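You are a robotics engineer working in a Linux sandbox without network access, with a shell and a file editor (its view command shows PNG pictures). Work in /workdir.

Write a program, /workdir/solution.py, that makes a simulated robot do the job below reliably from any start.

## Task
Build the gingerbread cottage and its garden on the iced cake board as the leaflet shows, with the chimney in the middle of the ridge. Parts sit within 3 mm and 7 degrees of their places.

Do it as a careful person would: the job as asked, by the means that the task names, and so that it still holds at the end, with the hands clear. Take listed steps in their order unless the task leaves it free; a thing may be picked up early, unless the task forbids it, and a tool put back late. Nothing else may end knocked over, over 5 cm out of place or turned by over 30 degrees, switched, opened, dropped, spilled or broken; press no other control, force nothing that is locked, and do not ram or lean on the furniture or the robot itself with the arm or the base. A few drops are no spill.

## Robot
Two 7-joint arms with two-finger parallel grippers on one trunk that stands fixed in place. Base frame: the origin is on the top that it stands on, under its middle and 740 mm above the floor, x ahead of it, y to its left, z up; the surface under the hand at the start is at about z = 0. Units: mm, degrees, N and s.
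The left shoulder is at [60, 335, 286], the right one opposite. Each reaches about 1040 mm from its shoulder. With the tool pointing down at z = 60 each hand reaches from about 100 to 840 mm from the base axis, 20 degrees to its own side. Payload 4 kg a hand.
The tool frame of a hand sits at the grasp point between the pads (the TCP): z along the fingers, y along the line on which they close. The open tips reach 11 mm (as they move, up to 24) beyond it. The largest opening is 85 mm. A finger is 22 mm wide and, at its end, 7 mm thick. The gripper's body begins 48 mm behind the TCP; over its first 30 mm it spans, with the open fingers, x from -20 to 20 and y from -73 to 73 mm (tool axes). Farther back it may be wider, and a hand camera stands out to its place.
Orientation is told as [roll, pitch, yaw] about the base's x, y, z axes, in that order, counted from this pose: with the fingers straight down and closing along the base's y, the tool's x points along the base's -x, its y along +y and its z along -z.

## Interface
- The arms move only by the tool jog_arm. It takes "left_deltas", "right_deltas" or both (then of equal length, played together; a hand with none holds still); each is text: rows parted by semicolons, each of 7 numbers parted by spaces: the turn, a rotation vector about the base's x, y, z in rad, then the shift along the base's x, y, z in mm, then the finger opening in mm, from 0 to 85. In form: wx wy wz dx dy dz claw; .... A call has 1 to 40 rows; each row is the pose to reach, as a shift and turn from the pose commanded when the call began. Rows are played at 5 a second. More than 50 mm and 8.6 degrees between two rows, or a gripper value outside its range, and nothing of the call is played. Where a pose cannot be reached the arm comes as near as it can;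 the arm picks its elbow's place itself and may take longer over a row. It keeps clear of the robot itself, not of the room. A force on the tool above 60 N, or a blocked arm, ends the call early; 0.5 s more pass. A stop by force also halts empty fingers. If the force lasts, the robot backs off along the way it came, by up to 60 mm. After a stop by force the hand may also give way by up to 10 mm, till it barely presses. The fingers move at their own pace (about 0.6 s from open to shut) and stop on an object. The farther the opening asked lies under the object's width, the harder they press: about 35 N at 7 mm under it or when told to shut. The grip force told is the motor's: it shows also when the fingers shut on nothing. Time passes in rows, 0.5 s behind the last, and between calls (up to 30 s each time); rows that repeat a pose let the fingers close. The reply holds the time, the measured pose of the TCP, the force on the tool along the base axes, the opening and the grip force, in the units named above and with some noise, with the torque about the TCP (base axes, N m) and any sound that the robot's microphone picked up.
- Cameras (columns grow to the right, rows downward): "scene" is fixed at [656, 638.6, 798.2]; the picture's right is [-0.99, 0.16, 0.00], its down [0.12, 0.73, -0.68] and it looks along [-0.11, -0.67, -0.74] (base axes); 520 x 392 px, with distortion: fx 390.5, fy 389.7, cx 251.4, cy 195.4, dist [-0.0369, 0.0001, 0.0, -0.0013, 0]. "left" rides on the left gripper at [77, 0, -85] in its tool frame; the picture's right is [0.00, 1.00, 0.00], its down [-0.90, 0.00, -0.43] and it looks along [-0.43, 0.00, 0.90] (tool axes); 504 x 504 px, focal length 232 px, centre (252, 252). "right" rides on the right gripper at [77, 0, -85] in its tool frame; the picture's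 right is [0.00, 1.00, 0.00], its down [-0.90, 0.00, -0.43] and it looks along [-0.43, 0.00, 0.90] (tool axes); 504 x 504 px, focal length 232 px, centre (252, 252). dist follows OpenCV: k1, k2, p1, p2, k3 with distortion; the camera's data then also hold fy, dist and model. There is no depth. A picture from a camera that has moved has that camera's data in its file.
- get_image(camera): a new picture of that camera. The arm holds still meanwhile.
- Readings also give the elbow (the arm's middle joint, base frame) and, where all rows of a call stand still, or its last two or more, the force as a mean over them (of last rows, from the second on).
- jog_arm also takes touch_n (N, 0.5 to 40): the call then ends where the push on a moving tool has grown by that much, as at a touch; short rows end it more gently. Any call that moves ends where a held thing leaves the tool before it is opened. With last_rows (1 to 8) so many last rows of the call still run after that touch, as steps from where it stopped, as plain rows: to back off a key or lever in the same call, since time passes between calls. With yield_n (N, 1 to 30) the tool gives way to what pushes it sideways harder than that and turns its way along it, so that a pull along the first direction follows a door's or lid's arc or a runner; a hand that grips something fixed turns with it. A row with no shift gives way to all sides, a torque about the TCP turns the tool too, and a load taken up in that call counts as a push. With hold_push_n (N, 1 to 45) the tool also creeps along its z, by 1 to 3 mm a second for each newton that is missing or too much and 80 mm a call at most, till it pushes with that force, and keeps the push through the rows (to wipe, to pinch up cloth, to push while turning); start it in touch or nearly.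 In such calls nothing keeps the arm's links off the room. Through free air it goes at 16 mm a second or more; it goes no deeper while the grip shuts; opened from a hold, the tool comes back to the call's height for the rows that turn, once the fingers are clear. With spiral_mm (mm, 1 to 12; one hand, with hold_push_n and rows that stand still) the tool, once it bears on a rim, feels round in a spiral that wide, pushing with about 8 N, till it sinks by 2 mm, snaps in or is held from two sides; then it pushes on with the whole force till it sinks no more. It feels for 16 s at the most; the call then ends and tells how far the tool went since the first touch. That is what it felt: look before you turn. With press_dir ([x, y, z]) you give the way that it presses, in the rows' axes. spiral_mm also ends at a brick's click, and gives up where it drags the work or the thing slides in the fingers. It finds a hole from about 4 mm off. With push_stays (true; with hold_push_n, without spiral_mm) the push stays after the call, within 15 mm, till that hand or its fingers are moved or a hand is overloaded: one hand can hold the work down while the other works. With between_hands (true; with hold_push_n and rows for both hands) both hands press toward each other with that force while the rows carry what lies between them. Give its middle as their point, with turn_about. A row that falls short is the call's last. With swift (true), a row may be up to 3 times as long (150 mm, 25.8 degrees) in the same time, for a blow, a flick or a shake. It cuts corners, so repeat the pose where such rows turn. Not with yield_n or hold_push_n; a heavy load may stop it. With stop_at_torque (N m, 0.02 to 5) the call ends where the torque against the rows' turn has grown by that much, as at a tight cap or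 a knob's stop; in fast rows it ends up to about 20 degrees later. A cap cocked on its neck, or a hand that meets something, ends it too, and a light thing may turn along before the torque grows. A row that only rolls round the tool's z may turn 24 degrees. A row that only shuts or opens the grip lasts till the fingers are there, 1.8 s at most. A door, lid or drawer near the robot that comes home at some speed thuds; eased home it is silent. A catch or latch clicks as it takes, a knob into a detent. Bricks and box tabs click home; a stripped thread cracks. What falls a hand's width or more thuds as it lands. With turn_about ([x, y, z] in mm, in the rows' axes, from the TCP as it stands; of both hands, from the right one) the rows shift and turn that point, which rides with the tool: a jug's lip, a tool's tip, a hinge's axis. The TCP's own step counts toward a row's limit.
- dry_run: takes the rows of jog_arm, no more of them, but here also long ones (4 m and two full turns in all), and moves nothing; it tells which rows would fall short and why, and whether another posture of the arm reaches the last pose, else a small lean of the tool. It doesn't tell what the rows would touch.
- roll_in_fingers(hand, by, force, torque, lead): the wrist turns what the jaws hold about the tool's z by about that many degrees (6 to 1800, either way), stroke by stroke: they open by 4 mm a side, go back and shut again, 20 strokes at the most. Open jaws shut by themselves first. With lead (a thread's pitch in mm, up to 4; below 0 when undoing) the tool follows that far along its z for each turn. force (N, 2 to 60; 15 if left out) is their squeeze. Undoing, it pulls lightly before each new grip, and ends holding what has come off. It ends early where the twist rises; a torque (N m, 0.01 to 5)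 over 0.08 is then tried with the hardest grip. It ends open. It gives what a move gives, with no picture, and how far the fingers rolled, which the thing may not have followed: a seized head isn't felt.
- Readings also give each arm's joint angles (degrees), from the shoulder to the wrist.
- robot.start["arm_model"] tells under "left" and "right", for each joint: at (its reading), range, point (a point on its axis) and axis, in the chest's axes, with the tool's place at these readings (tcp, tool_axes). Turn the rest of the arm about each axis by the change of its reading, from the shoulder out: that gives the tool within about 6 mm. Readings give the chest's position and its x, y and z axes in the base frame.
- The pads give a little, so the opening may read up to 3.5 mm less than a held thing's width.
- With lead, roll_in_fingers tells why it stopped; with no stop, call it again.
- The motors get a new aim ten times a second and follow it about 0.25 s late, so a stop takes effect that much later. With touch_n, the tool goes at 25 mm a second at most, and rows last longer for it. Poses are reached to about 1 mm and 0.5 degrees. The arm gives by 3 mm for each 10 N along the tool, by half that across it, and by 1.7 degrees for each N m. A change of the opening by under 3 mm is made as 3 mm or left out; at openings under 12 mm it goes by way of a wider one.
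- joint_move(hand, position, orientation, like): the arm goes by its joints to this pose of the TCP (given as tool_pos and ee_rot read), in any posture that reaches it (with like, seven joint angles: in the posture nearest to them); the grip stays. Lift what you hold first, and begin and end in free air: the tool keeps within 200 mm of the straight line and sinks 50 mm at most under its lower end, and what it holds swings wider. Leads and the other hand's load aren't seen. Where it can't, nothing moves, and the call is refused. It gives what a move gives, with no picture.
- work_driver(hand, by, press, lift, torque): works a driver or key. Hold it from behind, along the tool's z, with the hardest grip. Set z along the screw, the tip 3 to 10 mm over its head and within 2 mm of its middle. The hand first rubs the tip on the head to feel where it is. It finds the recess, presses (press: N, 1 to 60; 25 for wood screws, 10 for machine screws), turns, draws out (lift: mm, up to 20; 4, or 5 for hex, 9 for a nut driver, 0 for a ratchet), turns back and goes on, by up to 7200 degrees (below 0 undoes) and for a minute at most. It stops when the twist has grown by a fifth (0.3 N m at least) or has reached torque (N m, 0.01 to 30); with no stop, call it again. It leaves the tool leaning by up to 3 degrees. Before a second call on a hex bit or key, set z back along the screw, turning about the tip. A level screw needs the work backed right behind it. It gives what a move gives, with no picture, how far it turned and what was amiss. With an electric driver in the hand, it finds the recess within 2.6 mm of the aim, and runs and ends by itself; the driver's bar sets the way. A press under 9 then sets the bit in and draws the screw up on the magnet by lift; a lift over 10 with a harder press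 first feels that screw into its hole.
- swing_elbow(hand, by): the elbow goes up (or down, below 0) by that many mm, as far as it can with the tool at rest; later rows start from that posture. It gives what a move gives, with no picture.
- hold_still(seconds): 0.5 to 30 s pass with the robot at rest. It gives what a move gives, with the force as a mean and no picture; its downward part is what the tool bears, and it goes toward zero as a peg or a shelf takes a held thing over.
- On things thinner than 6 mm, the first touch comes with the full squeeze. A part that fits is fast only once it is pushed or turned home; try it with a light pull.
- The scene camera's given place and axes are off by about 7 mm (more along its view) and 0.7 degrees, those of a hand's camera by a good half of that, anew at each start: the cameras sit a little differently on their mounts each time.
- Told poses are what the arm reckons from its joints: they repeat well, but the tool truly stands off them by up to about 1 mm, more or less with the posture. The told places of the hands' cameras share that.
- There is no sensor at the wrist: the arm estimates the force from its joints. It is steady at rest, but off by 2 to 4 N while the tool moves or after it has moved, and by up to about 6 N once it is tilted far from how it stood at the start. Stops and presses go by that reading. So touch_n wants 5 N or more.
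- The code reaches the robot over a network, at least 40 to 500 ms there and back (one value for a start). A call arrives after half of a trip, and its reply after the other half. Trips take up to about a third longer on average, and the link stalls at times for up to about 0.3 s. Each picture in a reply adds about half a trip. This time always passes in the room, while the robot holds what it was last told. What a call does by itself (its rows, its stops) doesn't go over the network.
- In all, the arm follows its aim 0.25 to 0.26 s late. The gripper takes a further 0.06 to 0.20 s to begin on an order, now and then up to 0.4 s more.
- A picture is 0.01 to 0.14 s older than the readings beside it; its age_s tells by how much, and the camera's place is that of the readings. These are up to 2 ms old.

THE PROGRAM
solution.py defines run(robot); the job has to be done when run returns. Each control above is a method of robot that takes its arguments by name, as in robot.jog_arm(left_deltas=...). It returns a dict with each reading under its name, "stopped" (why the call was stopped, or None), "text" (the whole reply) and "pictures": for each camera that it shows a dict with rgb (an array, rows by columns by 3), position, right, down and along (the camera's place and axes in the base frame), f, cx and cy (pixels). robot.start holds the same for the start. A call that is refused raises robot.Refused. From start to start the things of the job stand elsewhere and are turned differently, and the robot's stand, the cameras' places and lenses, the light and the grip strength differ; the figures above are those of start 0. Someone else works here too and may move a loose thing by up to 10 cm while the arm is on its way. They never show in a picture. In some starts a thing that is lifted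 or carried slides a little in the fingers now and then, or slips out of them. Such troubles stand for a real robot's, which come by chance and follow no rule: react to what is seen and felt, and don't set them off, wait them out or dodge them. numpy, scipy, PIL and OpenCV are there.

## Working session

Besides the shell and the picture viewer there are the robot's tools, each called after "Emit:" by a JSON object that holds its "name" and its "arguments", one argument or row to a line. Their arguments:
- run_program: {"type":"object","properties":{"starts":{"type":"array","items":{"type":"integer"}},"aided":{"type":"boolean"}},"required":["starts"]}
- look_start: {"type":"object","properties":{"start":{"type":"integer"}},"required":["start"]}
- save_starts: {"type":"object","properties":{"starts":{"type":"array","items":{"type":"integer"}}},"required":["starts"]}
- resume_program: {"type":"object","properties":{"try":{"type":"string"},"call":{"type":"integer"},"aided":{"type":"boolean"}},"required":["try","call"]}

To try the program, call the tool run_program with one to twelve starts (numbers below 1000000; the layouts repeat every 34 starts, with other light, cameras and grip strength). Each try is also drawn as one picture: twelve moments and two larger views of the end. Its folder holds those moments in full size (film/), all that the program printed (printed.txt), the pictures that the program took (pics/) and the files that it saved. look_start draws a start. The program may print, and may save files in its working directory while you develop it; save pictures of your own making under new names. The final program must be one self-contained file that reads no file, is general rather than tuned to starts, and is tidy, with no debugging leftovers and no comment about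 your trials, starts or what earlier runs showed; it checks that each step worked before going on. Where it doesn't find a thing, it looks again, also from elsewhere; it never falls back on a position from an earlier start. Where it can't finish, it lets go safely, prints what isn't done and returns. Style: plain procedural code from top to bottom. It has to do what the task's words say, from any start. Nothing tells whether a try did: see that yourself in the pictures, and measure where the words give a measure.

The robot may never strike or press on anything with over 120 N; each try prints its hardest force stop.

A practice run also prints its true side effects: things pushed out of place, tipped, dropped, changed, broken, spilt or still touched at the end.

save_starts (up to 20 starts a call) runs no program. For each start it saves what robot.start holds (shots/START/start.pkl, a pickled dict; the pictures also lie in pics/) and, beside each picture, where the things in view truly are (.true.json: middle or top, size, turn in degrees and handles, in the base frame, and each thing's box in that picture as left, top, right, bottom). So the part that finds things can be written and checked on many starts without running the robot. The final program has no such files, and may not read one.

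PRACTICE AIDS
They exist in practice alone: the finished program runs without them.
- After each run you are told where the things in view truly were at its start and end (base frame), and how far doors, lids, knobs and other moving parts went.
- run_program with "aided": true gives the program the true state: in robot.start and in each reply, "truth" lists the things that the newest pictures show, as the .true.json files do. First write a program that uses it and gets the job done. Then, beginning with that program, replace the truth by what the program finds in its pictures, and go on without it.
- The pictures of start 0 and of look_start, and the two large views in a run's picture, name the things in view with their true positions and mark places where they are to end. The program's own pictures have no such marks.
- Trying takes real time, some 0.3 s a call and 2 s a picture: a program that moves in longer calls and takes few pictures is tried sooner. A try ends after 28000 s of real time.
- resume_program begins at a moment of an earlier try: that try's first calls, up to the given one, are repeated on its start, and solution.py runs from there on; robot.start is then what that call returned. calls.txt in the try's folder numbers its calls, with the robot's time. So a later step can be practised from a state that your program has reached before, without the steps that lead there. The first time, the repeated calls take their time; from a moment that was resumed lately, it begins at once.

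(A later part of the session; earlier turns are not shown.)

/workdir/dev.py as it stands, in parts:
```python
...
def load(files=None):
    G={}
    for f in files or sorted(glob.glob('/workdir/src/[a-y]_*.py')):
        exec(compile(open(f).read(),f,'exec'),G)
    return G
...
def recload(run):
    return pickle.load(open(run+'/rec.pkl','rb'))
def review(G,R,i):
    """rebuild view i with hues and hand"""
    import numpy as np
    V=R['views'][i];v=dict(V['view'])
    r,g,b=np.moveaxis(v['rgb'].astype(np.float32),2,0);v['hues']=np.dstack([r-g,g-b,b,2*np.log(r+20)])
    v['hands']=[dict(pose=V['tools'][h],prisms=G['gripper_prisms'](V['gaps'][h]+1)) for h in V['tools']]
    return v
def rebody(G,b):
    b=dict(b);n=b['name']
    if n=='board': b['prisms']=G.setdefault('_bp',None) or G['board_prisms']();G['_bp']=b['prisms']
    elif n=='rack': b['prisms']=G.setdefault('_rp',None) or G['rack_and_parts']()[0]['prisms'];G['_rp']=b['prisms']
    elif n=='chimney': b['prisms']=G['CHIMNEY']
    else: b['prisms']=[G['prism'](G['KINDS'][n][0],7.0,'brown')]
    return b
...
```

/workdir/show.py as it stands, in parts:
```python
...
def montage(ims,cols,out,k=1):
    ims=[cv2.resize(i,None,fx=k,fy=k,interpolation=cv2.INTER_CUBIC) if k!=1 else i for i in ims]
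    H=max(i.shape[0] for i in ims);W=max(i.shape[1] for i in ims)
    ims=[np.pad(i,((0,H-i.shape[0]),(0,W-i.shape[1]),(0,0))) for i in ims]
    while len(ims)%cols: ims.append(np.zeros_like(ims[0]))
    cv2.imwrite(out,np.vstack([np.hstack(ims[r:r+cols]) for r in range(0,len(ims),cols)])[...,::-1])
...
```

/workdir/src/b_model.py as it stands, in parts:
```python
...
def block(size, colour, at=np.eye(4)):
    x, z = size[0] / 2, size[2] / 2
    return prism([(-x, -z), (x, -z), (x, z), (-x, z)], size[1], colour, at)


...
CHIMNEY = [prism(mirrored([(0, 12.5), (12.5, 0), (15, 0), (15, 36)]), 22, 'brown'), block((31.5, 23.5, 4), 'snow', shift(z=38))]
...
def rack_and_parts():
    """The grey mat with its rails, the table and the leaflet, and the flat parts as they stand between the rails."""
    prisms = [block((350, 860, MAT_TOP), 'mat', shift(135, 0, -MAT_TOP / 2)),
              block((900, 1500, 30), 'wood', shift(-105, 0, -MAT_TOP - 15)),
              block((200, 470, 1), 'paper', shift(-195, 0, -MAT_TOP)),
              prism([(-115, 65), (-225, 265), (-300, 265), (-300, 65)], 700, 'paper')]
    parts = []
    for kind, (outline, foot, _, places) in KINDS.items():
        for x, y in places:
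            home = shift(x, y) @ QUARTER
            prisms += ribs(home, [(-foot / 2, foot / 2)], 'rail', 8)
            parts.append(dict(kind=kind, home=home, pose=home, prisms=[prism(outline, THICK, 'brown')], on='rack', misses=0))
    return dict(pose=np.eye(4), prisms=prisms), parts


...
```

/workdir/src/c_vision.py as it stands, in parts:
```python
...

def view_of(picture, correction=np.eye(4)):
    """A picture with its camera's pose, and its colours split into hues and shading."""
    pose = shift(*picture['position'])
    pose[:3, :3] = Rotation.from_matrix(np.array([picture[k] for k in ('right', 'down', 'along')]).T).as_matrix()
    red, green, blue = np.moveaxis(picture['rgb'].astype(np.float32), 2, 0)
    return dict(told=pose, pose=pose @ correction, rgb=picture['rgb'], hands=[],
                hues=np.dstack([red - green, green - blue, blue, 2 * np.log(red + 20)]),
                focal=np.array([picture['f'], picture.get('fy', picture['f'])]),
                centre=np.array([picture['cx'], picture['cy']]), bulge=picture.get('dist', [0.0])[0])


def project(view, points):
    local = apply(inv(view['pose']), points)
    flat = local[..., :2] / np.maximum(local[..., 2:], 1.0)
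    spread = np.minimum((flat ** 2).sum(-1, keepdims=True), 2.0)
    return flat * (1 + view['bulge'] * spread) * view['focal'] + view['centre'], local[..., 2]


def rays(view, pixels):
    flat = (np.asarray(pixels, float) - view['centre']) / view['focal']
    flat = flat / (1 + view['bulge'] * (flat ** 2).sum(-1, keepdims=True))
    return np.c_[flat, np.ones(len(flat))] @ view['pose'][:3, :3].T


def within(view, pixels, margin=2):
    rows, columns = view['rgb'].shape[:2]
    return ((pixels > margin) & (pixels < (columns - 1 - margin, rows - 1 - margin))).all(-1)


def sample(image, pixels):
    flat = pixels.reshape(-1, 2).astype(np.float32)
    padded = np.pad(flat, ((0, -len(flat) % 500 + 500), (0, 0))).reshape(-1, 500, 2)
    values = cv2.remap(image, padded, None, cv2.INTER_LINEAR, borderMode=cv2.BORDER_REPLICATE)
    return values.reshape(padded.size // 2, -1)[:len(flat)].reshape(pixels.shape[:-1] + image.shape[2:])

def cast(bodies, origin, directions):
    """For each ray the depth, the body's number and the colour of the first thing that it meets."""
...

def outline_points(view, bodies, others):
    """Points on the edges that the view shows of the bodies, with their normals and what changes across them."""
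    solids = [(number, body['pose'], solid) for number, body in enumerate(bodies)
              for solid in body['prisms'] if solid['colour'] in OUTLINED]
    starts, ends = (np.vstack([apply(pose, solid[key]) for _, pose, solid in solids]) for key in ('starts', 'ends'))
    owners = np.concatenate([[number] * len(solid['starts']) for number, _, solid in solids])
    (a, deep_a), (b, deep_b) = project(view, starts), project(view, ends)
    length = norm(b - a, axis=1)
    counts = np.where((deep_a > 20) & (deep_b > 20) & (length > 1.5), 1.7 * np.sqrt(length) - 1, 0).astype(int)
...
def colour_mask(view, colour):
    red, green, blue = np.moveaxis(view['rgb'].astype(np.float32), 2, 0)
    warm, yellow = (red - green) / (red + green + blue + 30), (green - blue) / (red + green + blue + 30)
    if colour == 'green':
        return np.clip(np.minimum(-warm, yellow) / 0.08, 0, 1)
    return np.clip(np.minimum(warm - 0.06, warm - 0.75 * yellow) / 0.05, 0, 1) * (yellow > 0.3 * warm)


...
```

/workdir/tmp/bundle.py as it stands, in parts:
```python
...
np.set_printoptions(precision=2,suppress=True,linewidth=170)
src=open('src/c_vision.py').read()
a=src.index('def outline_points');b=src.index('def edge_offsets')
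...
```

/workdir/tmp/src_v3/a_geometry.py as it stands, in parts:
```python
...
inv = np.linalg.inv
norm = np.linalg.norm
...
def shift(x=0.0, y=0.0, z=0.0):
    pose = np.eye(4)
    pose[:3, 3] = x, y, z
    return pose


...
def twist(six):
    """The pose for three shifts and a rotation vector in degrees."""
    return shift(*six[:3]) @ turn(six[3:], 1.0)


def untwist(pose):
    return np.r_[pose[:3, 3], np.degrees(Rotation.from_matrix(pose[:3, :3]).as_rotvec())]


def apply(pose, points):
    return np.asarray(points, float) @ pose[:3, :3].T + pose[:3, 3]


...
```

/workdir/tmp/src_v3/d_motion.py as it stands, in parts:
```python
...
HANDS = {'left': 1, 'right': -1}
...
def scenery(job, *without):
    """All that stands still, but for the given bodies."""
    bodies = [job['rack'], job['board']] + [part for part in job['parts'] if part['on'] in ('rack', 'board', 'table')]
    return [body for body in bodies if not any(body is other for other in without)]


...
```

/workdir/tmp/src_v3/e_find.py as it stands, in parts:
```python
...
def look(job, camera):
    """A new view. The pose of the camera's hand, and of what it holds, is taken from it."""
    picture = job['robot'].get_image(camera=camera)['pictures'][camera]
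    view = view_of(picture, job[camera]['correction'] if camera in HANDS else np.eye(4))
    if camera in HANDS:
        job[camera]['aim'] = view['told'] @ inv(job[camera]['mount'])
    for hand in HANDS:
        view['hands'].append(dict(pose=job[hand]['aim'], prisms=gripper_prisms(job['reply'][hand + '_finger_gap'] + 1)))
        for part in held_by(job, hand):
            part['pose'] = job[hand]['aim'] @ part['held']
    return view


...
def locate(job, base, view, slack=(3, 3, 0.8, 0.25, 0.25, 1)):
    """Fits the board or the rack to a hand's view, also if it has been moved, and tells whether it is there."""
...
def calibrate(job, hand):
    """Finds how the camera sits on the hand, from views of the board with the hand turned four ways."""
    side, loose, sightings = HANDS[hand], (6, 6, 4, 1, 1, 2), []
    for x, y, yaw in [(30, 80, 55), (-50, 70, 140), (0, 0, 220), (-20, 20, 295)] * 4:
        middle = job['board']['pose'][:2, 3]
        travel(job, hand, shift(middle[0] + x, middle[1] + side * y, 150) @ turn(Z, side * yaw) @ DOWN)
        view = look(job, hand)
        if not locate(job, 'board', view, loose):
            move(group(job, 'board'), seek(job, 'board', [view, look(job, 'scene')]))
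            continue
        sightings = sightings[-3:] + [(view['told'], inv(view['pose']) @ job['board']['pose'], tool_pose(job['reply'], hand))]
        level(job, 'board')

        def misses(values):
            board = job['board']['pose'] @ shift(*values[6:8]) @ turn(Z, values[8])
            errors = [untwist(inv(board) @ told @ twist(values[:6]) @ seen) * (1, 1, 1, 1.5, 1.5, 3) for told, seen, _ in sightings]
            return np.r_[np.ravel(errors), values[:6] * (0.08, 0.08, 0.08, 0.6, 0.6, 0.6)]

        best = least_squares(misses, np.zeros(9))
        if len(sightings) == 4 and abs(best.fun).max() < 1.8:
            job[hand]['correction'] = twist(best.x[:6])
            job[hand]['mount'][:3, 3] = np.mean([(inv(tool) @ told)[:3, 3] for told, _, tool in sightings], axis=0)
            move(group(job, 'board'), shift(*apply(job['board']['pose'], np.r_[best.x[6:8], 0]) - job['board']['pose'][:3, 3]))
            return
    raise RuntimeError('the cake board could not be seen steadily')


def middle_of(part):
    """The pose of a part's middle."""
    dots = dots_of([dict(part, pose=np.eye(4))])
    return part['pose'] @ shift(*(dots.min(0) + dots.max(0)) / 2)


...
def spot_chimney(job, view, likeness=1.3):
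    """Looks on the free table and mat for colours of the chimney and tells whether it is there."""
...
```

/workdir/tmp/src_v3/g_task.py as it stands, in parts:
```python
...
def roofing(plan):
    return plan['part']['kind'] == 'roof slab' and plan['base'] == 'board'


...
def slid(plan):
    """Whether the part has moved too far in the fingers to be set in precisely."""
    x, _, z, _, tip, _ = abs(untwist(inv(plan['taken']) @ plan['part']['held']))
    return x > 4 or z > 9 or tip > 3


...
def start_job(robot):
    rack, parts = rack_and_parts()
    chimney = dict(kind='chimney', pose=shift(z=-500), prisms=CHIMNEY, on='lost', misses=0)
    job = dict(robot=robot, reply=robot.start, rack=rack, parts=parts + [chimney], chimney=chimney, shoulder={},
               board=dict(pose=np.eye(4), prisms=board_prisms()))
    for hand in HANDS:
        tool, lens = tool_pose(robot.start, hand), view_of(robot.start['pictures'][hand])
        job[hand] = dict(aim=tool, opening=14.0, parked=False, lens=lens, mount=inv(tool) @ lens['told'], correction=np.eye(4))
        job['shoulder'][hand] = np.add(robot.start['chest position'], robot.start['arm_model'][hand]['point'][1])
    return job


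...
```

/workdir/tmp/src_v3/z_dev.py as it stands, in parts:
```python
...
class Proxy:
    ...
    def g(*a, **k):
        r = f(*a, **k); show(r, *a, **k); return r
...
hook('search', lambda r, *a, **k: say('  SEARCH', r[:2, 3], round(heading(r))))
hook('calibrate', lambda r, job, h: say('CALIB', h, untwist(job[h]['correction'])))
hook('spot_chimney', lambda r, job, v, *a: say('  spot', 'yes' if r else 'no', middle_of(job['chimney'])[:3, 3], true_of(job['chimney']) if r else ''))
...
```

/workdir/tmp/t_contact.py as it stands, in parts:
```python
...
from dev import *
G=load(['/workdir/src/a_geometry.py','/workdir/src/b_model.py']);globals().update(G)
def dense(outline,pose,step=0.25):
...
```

View /workdir/tmp/a.png

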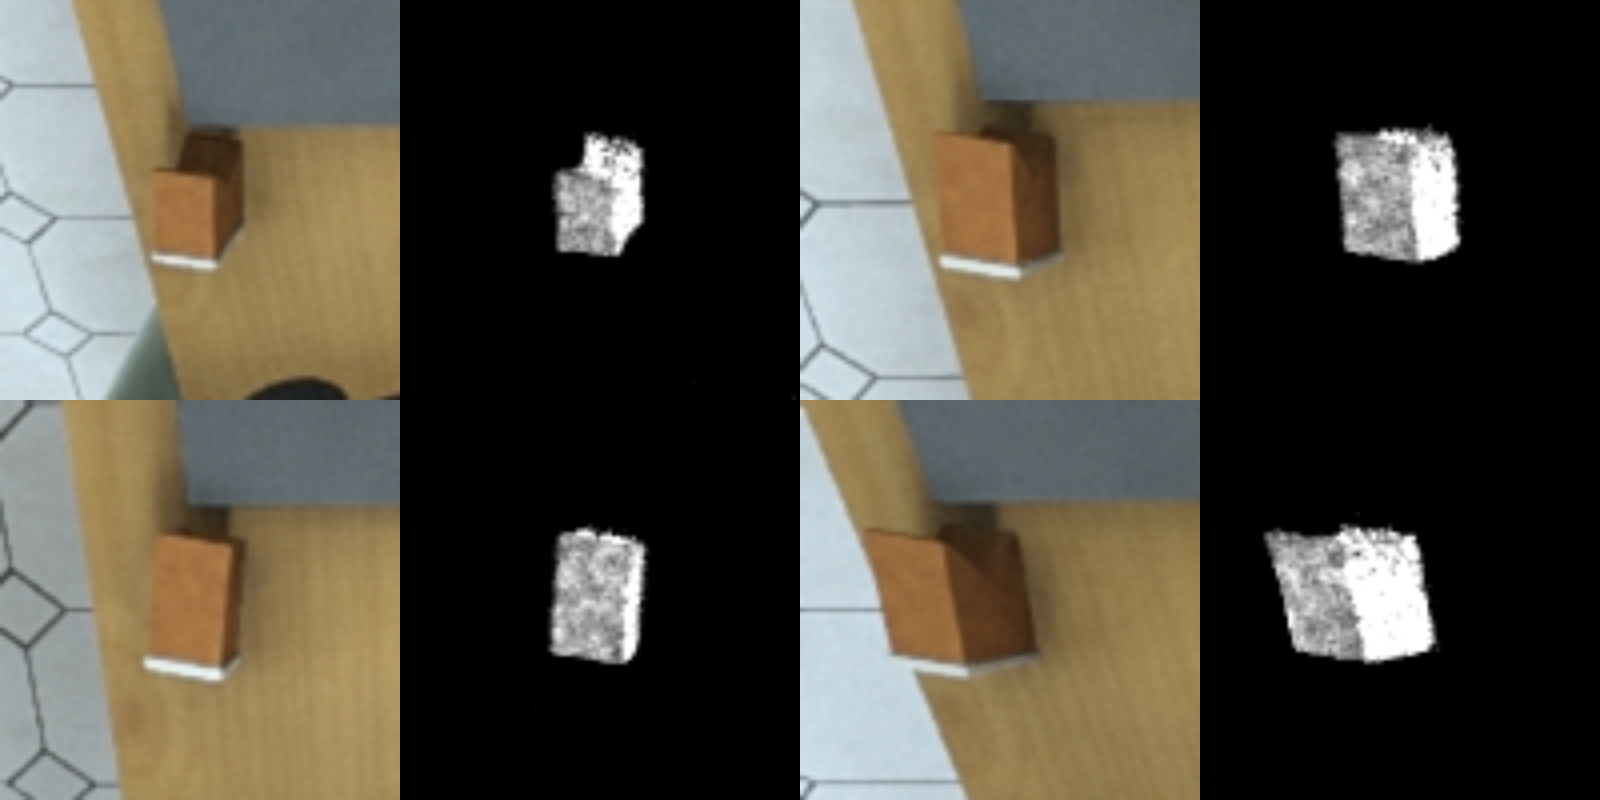

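```bash
cd /workdir && cat > tmp/t_col.py <<'EOF'
import sys,glob;sys.path.insert(0,'/workdir')
from dev import *
G=load();globals().update(G);np.set_printoptions(precision=3,suppress=True,linewidth=200)
seen=set()
for run in sorted(glob.glob('runs/01[567]_start*'),reverse=True):
    s=run.split('start')[1]
    if s in seen: continue
    seen.add(s);R=recload(run)
    for cam in HANDS:
        ids=[i for i,V in enumerate(R['views']) if V['cam']==cam and i>9 and not any(b.get('on') in HANDS for b in V['bodies'])][:14:3]
        D={k:[] for k in('mat','wood','brown')};per=[]
        for i in ids:
            v=review(G,R,i);B=[rebody(G,b) for b in R['views'][i]['bodies']]
            grid=np.stack(np.meshgrid(np.arange(1,504,3),np.arange(1,504,3)),-1)
            col=cast(B+v['hands'],v['pose'][:3,3],rays(v,grid.reshape(-1,2)))[2].reshape(grid.shape[:2])
            rgb=v['rgb'][1::3,1::3].astype(float)
            for k in D:
                m=cv2.erode((col==k).astype(np.uint8),np.ones((3,3)))>0;D[k].append(rgb[m])
            if len(D['mat'][-1])>50: g=np.median(D['mat'][-1],0);per.append(g[0]/g[2])
        D={k:np.vstack(x) for k,x in D.items()};g=np.median(D['mat'],0);gain=g.mean()/g
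        def wy(c):
            t=c.sum(1)+30;return (c[:,0]-c[:,1])/t,(c[:,1]-c[:,2])/t
        b=D['brown'];b=b[(b[:,0]>120)&(b[:,0]>1.2*b[:,1])];o=[]
        for gn in (1,gain):
            w,y=wy(b*gn);w2,y2=wy(D['wood']*gn);o+=[np.median(w),np.median(y),np.median(w2),np.median(y2)]
        print(s,cam[0],g.astype(int),'r/b %.2f..%.2f'%(min(per),max(per)),np.array(o[:4]),np.array(o[4:]))
EOF
timeout 560 python3 tmp/t_col.py
```

```text
9 l [97 97 98] r/b 0.99..1.00 [0.17  0.125 0.098 0.123] [0.17  0.127 0.098 0.125]
9 r [92 94 92] r/b 0.98..1.01 [0.162 0.13  0.087 0.129] [0.17  0.125 0.094 0.123]
8 l [91 92 90] r/b 1.00..1.02 [0.173 0.13  0.095 0.129] [0.177 0.125 0.099 0.124]
8 r [94 98 98] r/b 0.94..0.96 [0.147 0.129 0.082 0.124] [0.163 0.127 0.098 0.122]
30 l [106 107 108] r/b 0.96..0.98 [0.168 0.125 0.089 0.121] [0.172 0.126 0.092 0.123]
30 r [96 97 97] r/b 0.98..1.00 [0.171 0.128 0.093 0.127] [0.175 0.127 0.097 0.126]
29 l [ 98 100 101] r/b 0.96..0.98 [0.169 0.128 0.087 0.12 ] [0.177 0.128 0.094 0.121]
29 r [86 89 91] r/b 0.93..0.94 [0.155 0.124 0.086 0.118] [0.168 0.127 0.1   0.121]
28 l [85 95 98] r/b 0.86..0.88 [0.134 0.125 0.058 0.121] [0.176 0.124 0.1   0.122]
28 r [96 99 96] r/b 1.00..1.01 [0.163 0.132 0.087 0.132] [0.174 0.124 0.098 0.124]
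24 l [ 99 101 104] r/b 0.94..0.96 [0.167 0.125 0.088 0.12 ] [0.176 0.129 0.096 0.125]
24 r [90 93 97] r/b 0.92..0.93 [0.156 0.123 0.082 0.116] [0.17  0.129 0.095 0.124]
22 l [99 98 99] r/b 0.99..1.09 [0.187 0.124 0.1   0.118] [0.183 0.126 0.096 0.121]
22 r [ 90 103 112] r/b 0.80..0.82 [0.126 0.116 0.05  0.111] [0.179 0.125 0.101 0.124]
20 l [100  97  95] r/b 1.04..1.07 [0.188 0.131 0.107 0.129] [0.176 0.129 0.095 0.126]
20 r [86 88 88] r/b 0.96..1.00 [0.162 0.129 0.088 0.127] [0.171 0.127 0.097 0.126]
17 l [89 92 94] r/b 0.95..0.96 [0.162 0.124 0.087 0.121] [0.175 0.126 0.099 0.124]
17 r [ 97  99 101] r/b 0.94..0.99 [0.164 0.124 0.087 0.12 ] [0.172 0.127 0.095 0.123]
1 l [90 90 89] r/b 1.00..1.01 [0.173 0.128 0.095 0.123] [0.173 0.126 0.095 0.121]
1 r [90 92 94] r/b 0.95..0.98 [0.164 0.124 0.09  0.122] [0.173 0.126 0.099 0.126]
16 l [97 96 93] r/b 1.03..1.04 [0.176 0.132 0.099 0.13 ] [0.172 0.127 0.094 0.124]
16 r [88 95 97] r/b 0.90..0.91 [0.146 0.125 0.07  0.123] [0.175 0.125 0.099 0.123]
13 l [100 104 106] r/b 0.94..0.96 [0.16  0.125 0.083 0.122] [0.175 0.126 0.098 0.124]
13 r [93 95 98] r/b 0.93..0.97 [0.168 0.124 0.088 0.118] [0.177 0.128 0.096 0.124]
6 l [102 107 110] r/b 0.92..0.94 [0.157 0.126 0.077 0.121] [0.175 0.128 0.096 0.125]
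6 r [88 89 89] r/b 0.97..1.00 [0.164 0.129 0.088 0.126] [0.168 0.128 0.092 0.126]
19 l [105 109 112] r/b 0.93..0.95 [0.164 0.124 0.082 0.116] [0.179 0.127 0.097 0.121]
19 r [85 88 90] r/b 0.93..0.96 [0.16  0.126 0.085 0.122] [0.173 0.128 0.098 0.125]
18 l [ 94 101 103] r/b 0.91..0.92 [0.157 0.126 0.07  0.114] [0.185 0.125 0.097 0.115]
18 r [ 96 100 102] r/b 0.93..0.95 [0.162 0.126 0.083 0.122] [0.178 0.127 0.099 0.124]
15 l [79 85 88] r/b 0.89..0.91 [0.148 0.122 0.07  0.121] [0.176 0.125 0.097 0.125]
15 r [84 83 82] r/b 1.02..1.04 [0.181 0.126 0.103 0.124] [0.176 0.124 0.098 0.122]
14 l [ 88  97 102] r/b 0.85..0.90 [0.134 0.12  0.062 0.112] [0.172 0.124 0.099 0.119]
14 r [97 97 98] r/b 0.98..1.01 [0.175 0.127 0.095 0.124] [0.175 0.129 0.095 0.126]
12 l [ 99 105 107] r/b 0.91..0.93 [0.151 0.126 0.074 0.123] [0.173 0.126 0.096 0.124]
12 r [90 92 90] r/b 0.99..1.01 [0.165 0.135 0.088 0.131] [0.172 0.13  0.095 0.125]
11 l [99 99 98] r/b 1.01..1.05 [0.175 0.127 0.096 0.124] [0.175 0.126 0.096 0.122]
11 r [89 90 91] r/b 0.97..1.00 [0.169 0.127 0.092 0.126] [0.174 0.128 0.097 0.128]
```

```bash
cd /workdir && cat > tmp/t_col2.py <<'EOF'
import sys,glob;sys.path.insert(0,'/workdir')
from dev import *
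G=load();globals().update(G);np.set_printoptions(precision=3,suppress=True,linewidth=200)
def grey_of(rgb):
    pixels=rgb[::4,::4].reshape(-1,3).astype(float);pixels=pixels[(pixels.min(1)>40)&(pixels.max(1)<245)]
    tints=pixels/pixels.mean(1,keepdims=True);tint=np.ones(3)
    for width in (0.2,0.1,0.05):
        near=tints[abs(tints-tint).max(1)<width]
        tint=np.median(near,axis=0) if len(near) else tint
    return tint
seen=set()
for run in sorted(glob.glob('runs/01[567]_start*'),reverse=True):
    s=run.split('start')[1]
    if s in seen: continue
    seen.add(s);R=recload(run);o=[]
    for cam in list(HANDS)+['scene']:
        T=np.array([grey_of(V['view']['rgb']) for V in R['views'] if V['cam']==cam]);rb=T[:,0]/T[:,2];rg=T[:,0]/T[:,1]
        o.append('%s r/b %.2f [%.2f..%.2f] r/g [%.2f..%.2f]'%(cam[0],np.median(rb),rb.min(),rb.max(),rg.min(),rg.max()))
    print(s,*o,sep=' | ')
EOF
timeout 560 python3 tmp/t_col2.py
```

```text
9 | l r/b 1.05 [0.99..1.11] r/g [1.00..1.05] | r r/b 1.01 [0.97..1.09] r/g [0.97..1.02] | s r/b 1.01 [1.01..1.01] r/g [0.99..0.99]
8 | l r/b 1.05 [0.99..1.12] r/g [0.98..1.04] | r r/b 0.98 [0.95..1.05] r/g [0.96..1.00] | s r/b 0.94 [0.94..0.94] r/g [0.95..0.95]
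30 | l r/b 1.03 [0.97..1.07] r/g [0.98..1.02] | r r/b 1.03 [0.98..1.09] r/g [0.98..1.03] | s r/b 1.00 [1.00..1.00] r/g [1.00..1.00]
29 | l r/b 1.03 [0.95..1.07] r/g [0.97..1.02] | r r/b 0.96 [0.92..1.04] r/g [0.95..1.01] | s r/b 1.06 [1.06..1.06] r/g [1.04..1.04]
28 | l r/b 0.91 [0.86..0.95] r/g [0.90..0.94] | r r/b 1.03 [0.99..1.07] r/g [0.98..1.01] | s r/b 1.03 [1.03..1.03] r/g [1.01..1.01]
24 | l r/b 1.06 [0.94..1.08] r/g [0.98..1.03] | r r/b 1.02 [0.92..1.03] r/g [0.96..1.01] | s r/b 1.01 [1.01..1.01] r/g [1.01..1.01]
22 | l r/b 1.05 [0.98..1.10] r/g [1.01..1.06] | r r/b 0.84 [0.79..0.91] r/g [0.87..0.92] | s r/b 1.06 [1.06..1.06] r/g [1.03..1.03]
20 | l r/b 1.10 [1.03..1.17] r/g [1.02..1.07] | r r/b 1.02 [0.96..1.07] r/g [0.97..1.02] | s r/b 1.06 [1.06..1.06] r/g [1.02..1.02]
17 | l r/b 1.01 [0.93..1.07] r/g [0.96..1.02] | r r/b 1.01 [0.94..1.06] r/g [0.97..1.02] | s r/b 1.05 [1.05..1.05] r/g [1.02..1.02]
1 | l r/b 1.04 [0.99..1.11] r/g [1.00..1.04] | r r/b 0.99 [0.95..1.06] r/g [0.98..1.02] | s r/b 1.05 [1.05..1.05] r/g [1.02..1.02]
16 | l r/b 1.07 [1.02..1.14] r/g [1.00..1.05] | r r/b 0.92 [0.90..1.00] r/g [0.93..0.97] | s r/b 1.06 [1.06..1.06] r/g [1.02..1.02]
13 | l r/b 1.02 [0.93..1.06] r/g [0.96..1.03] | r r/b 0.98 [0.93..1.05] r/g [0.97..1.02] | s r/b 1.07 [1.07..1.07] r/g [1.02..1.02]
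6 | l r/b 1.00 [0.92..1.04] r/g [0.95..1.00] | r r/b 1.02 [0.97..1.08] r/g [0.98..1.03] | s r/b 1.01 [1.01..1.01] r/g [0.99..0.99]
19 | l r/b 1.02 [0.92..1.05] r/g [0.96..1.02] | r r/b 0.98 [0.93..1.04] r/g [0.96..1.01] | s r/b 1.03 [1.03..1.03] r/g [1.03..1.03]
18 | l r/b 0.98 [0.90..1.02] r/g [0.94..0.99] | r r/b 0.99 [0.93..1.04] r/g [0.96..1.00] | s r/b 1.03 [1.03..1.03] r/g [1.01..1.01]
15 | l r/b 0.94 [0.88..0.99] r/g [0.92..0.97] | r r/b 1.05 [1.01..1.12] r/g [1.01..1.05] | s r/b 1.02 [1.02..1.02] r/g [1.03..1.03]
14 | l r/b 0.91 [0.84..0.96] r/g [0.91..0.96] | r r/b 1.04 [0.98..1.09] r/g [0.99..1.05] | s r/b 0.93 [0.93..0.93] r/g [0.95..0.95]
12 | l r/b 1.00 [0.91..1.02] r/g [0.94..0.99] | r r/b 1.03 [0.98..1.10] r/g [0.96..1.01] | s r/b 1.07 [1.07..1.07] r/g [1.01..1.01]
11 | l r/b 1.06 [0.99..1.11] r/g [1.00..1.05] | r r/b 1.02 [0.98..1.09] r/g [0.98..1.03] | s r/b 1.05 [1.05..1.05] r/g [1.03..1.03]
```

```bash
cd /workdir && python3 - <<'EOF'
def sub(f,a,b):
    s=open(f).read(); assert s.count(a)==1,(f,a,s.count(a)); open(f,'w').write(s.replace(a,b))
sub('src/c_vision.py',"def view_of(picture, correction=np.eye(4)):","def view_of(picture, correction=np.eye(4), gains=1.0):")
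sub('src/c_vision.py',"""    red, green, blue = np.moveaxis(picture['rgb'].astype(np.float32), 2, 0)
    return dict(told=pose, pose=pose @ correction, rgb=picture['rgb'], hands=[],""","""    rgb = np.clip(picture['rgb'] * gains, 0, 255).astype(np.uint8)
    red, green, blue = np.moveaxis(rgb.astype(np.float32), 2, 0)
    return dict(told=pose, pose=pose @ correction, rgb=rgb, hands=[],""")
sub('src/c_vision.py',"""def outline_points(""",'''def colours_due(view, bodies):
    """The colour that the bodies should show at every third pixel."""
    rows, columns = view['rgb'].shape[:2]
    grid = np.stack(np.meshgrid(np.arange(1, columns, 3), np.arange(1, rows, 3)), -1)
    return cast(bodies + view['hands'], view['pose'][:3, 3], rays(view, grid.reshape(-1, 2)))[2].reshape(grid.shape[:2])


def mat_grey(view, colours):
    return np.median(view['rgb'][1::3, 1::3][colours == 'mat'], axis=0) if (colours == 'mat').sum() > 100 else np.full(3, 95.0)


def outline_points(''')
sub('src/e_find.py',"""    view = view_of(picture, job[camera]['correction'] if camera in HANDS else np.eye(4))
""","""    view = view_of(picture, job[camera]['correction'], job[camera]['gains']) if camera in HANDS else view_of(picture)
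""")
sub('src/e_find.py',"""    \"\"\"Finds how the camera sits on the hand, from views of the board with the hand turned four ways.\"\"\"""",
"""    \"\"\"Finds how the camera sits on the hand, from views of the board with the hand turned four ways, and its colour cast.\"\"\"""")
sub('src/e_find.py',"""            job[hand]['correction'] = twist(best.x[:6])
""","""            grey = mat_grey(view, colours_due(view, scenery(job)))
            job[hand].update(correction=twist(best.x[:6]), gains=grey.mean() / grey)
""")
sub('src/e_find.py',"""    rows, columns = view['rgb'].shape[:2]
    grid = np.stack(np.meshgrid(np.arange(1, columns, 3), np.arange(1, rows, 3)), -1)
    colours = cast(others + view['hands'], eye, rays(view, grid.reshape(-1, 2)))[2].reshape(grid.shape[:2])
    free = cv2.erode(np.isin(colours, ('wood', 'mat')).astype(np.uint8), np.ones((3, 3)))
    free = cv2.resize(free, (columns, rows), interpolation=cv2.INTER_NEAREST)
    blue = view['hues'][..., 2]
    grey = np.median(blue[1::3, 1::3][colours == 'mat']) if (colours == 'mat').any() else 110.0
    brown, snow = colour_mask(view, 'brown'), np.clip((blue / grey - 1.2) / 0.3, 0, 1)
""","""    colours = colours_due(view, others)
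    free = cv2.erode(np.isin(colours, ('wood', 'mat')).astype(np.uint8), np.ones((3, 3)))
    free = cv2.resize(free, view['rgb'].shape[1::-1], interpolation=cv2.INTER_NEAREST)
    brown, snow = colour_mask(view, 'brown'), np.clip((view['rgb'][..., 2] / mat_grey(view, colours)[2] - 1.2) / 0.3, 0, 1)
""")
sub('src/g_task.py',"""mount=inv(tool) @ lens['told'], correction=np.eye(4))""","""mount=inv(tool) @ lens['told'],
                         correction=np.eye(4), gains=1.0)""")
sub('src/b_model.py',"block((900, 1500, 30), 'wood', shift(-105, 0,","block((880, 1500, 30), 'wood', shift(-105, 0,")
sub('src/g_task.py',"""    return x > 4 or z > 9 or tip > 3
""","""    return x > 2.5 or z > 3 or tip > 2 if roofing(plan) else x > 4 or z > 9 or tip > 3
""")
sub('src/z_dev.py',"untwist(job[h]['correction']))","untwist(job[h]['correction']), job[h]['gains'])")
EOF
cat > tmp/t_chim3.py <<'EOF'
"""replays chimney spotting with balanced colours on all views where it rests on the table"""
import sys,glob;sys.path.insert(0,'/workdir')
from dev import *
G=load();globals().update(G);np.set_printoptions(precision=1,suppress=True,linewidth=200)
for run in sys.argv[1:]:
    R=recload(run);gains={};out=[]
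    for i,V in enumerate(R['views']):
        if V['cam']!='scene' and i<12:
            v=review(G,R,i);g=mat_grey(v,colours_due(v,[rebody(G,b) for b in V['bodies']]));gains[V['cam']]=g.mean()/g
    ids=[i for i,V in enumerate(R['views']) if V['cam']!='scene' and sum(b.get('on')=='board' for b in V['bodies'])==6 and not any(b.get('on') in HANDS for b in V['bodies'])][1:9]
    for i in ids:
        V=R['views'][i];V['view']['rgb']=np.clip(V['view']['rgb']*gains[V['cam']],0,255).astype(np.uint8)
        v=review(G,R,i);B=[rebody(G,b) for b in V['bodies'] if b['name']!='chimney']
        ch=dict(kind='chimney',pose=shift(z=-500),prisms=CHIMNEY,on='lost');job=dict(rack=B[0],board=B[1],parts=B[2:]+[ch],chimney=ch)
        T=[t for c,X in R['truth'] if 0<c<=V['call'] for t in X if 'chim' in t['name']]
        if not T: continue
        C=np.array(T[-1]['centre']);p,d=project(v,C);vis=d>0 and within(v,p,15) and cast(B+v['hands'],v['pose'][:3,3],rays(v,[p]))[0][0]>d
        locate(job,'rack',v);ok=spot_chimney(job,v);e=norm(middle_of(ch)[:3,3]-C)
        if not ok: ok=spot_chimney(job,v,0.85) and 'rough';e=norm(middle_of(ch)[:3,3]-C)
        out.append(f"{i}{'v' if vis else ''}:"+('-' if not ok else ('~' if ok=='rough' else '')+'%.0f'%e))
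    print(run[5:],*out,flush=True)
EOF
(timeout 570 python3 tmp/t_chim3.py runs/017_start{28,8,9,17,22,20} runs/015_start{14,18} > tmp/p1.txt 2>&1 &) ; timeout 570 python3 tmp/t_chim3.py runs/015_start{6,11,12,15,19} runs/016_start{13,16} runs/017_start{29,1,30} > tmp/p2.txt 2>&1; sleep 10; cat tmp/p1.txt tmp/p2.txt
```

```text
017_start28 46v:1 47:- 48:~484 49v:1 50:- 51:- 52:- 53v:2
017_start8 46v:1 47v:1 48v:1 49v:1 52v:2 53v:-
017_start9 53v:2 54v:1 55v:2 56v:1 59v:1 60v:- 67v:1 68v:~131
015_start6 50v:2 51v:2 52v:1 53v:2
015_start11 49v:1 50v:1 51v:0 52v:-
015_start12 60:~7 61v:1 62v:2 63v:2
015_start15 54v:1 55v:1 56v:1 57v:1 60v:1 61v:2
015_start19 46v:2 47v:1 48v:1 49v:-
016_start13 46v:2 47v:1 48v:2 49v:2 52v:2 53v:-
016_start16 50v:2 51v:1 52v:1 53v:2 56v:2 57v:-
017_start29 46v:1 47v:1 48v:1 49v:-
017_start1 58:- 59v:1 60v:2 61v:2 62v:2
017_start30 46v:2 47v:1 48v:1 49v:1 52v:1 53v:-
```

```bash
cd /workdir && cat > tmp/t_end.py <<'EOF'
import sys;sys.path.insert(0,'/workdir')
from dev import *;from show import montage
G=load();globals().update(G);ims=[]
for run,ids in [('017_start28',(55,58)),('017_start8',(46,)),('016_start16',(51,)),('017_start29',(46,)),('015_start9',(50,53)),('017_start20',(46,))]:
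    R=recload('runs/'+run)
    for i in ids:
        v=review(G,R,i);im=v['rgb'].copy();P=R['views'][i]['bodies'][0]['pose']
        pts=[(x,y,-9) for x in range(-200,336,10) for y in(-550,550)]+[(335,y,-9) for y in range(-550,551,10)]
        p,d=project(v,apply(P,pts))
        for q in p[d>20]: cv2.circle(im,tuple(np.clip(q,-9,999).astype(int)),1,(255,0,255),-1)
        ims.append(im)
montage(ims,4,'tmp/a.png')
EOF
python3 tmp/t_end.py
```

```text
(no output)
```

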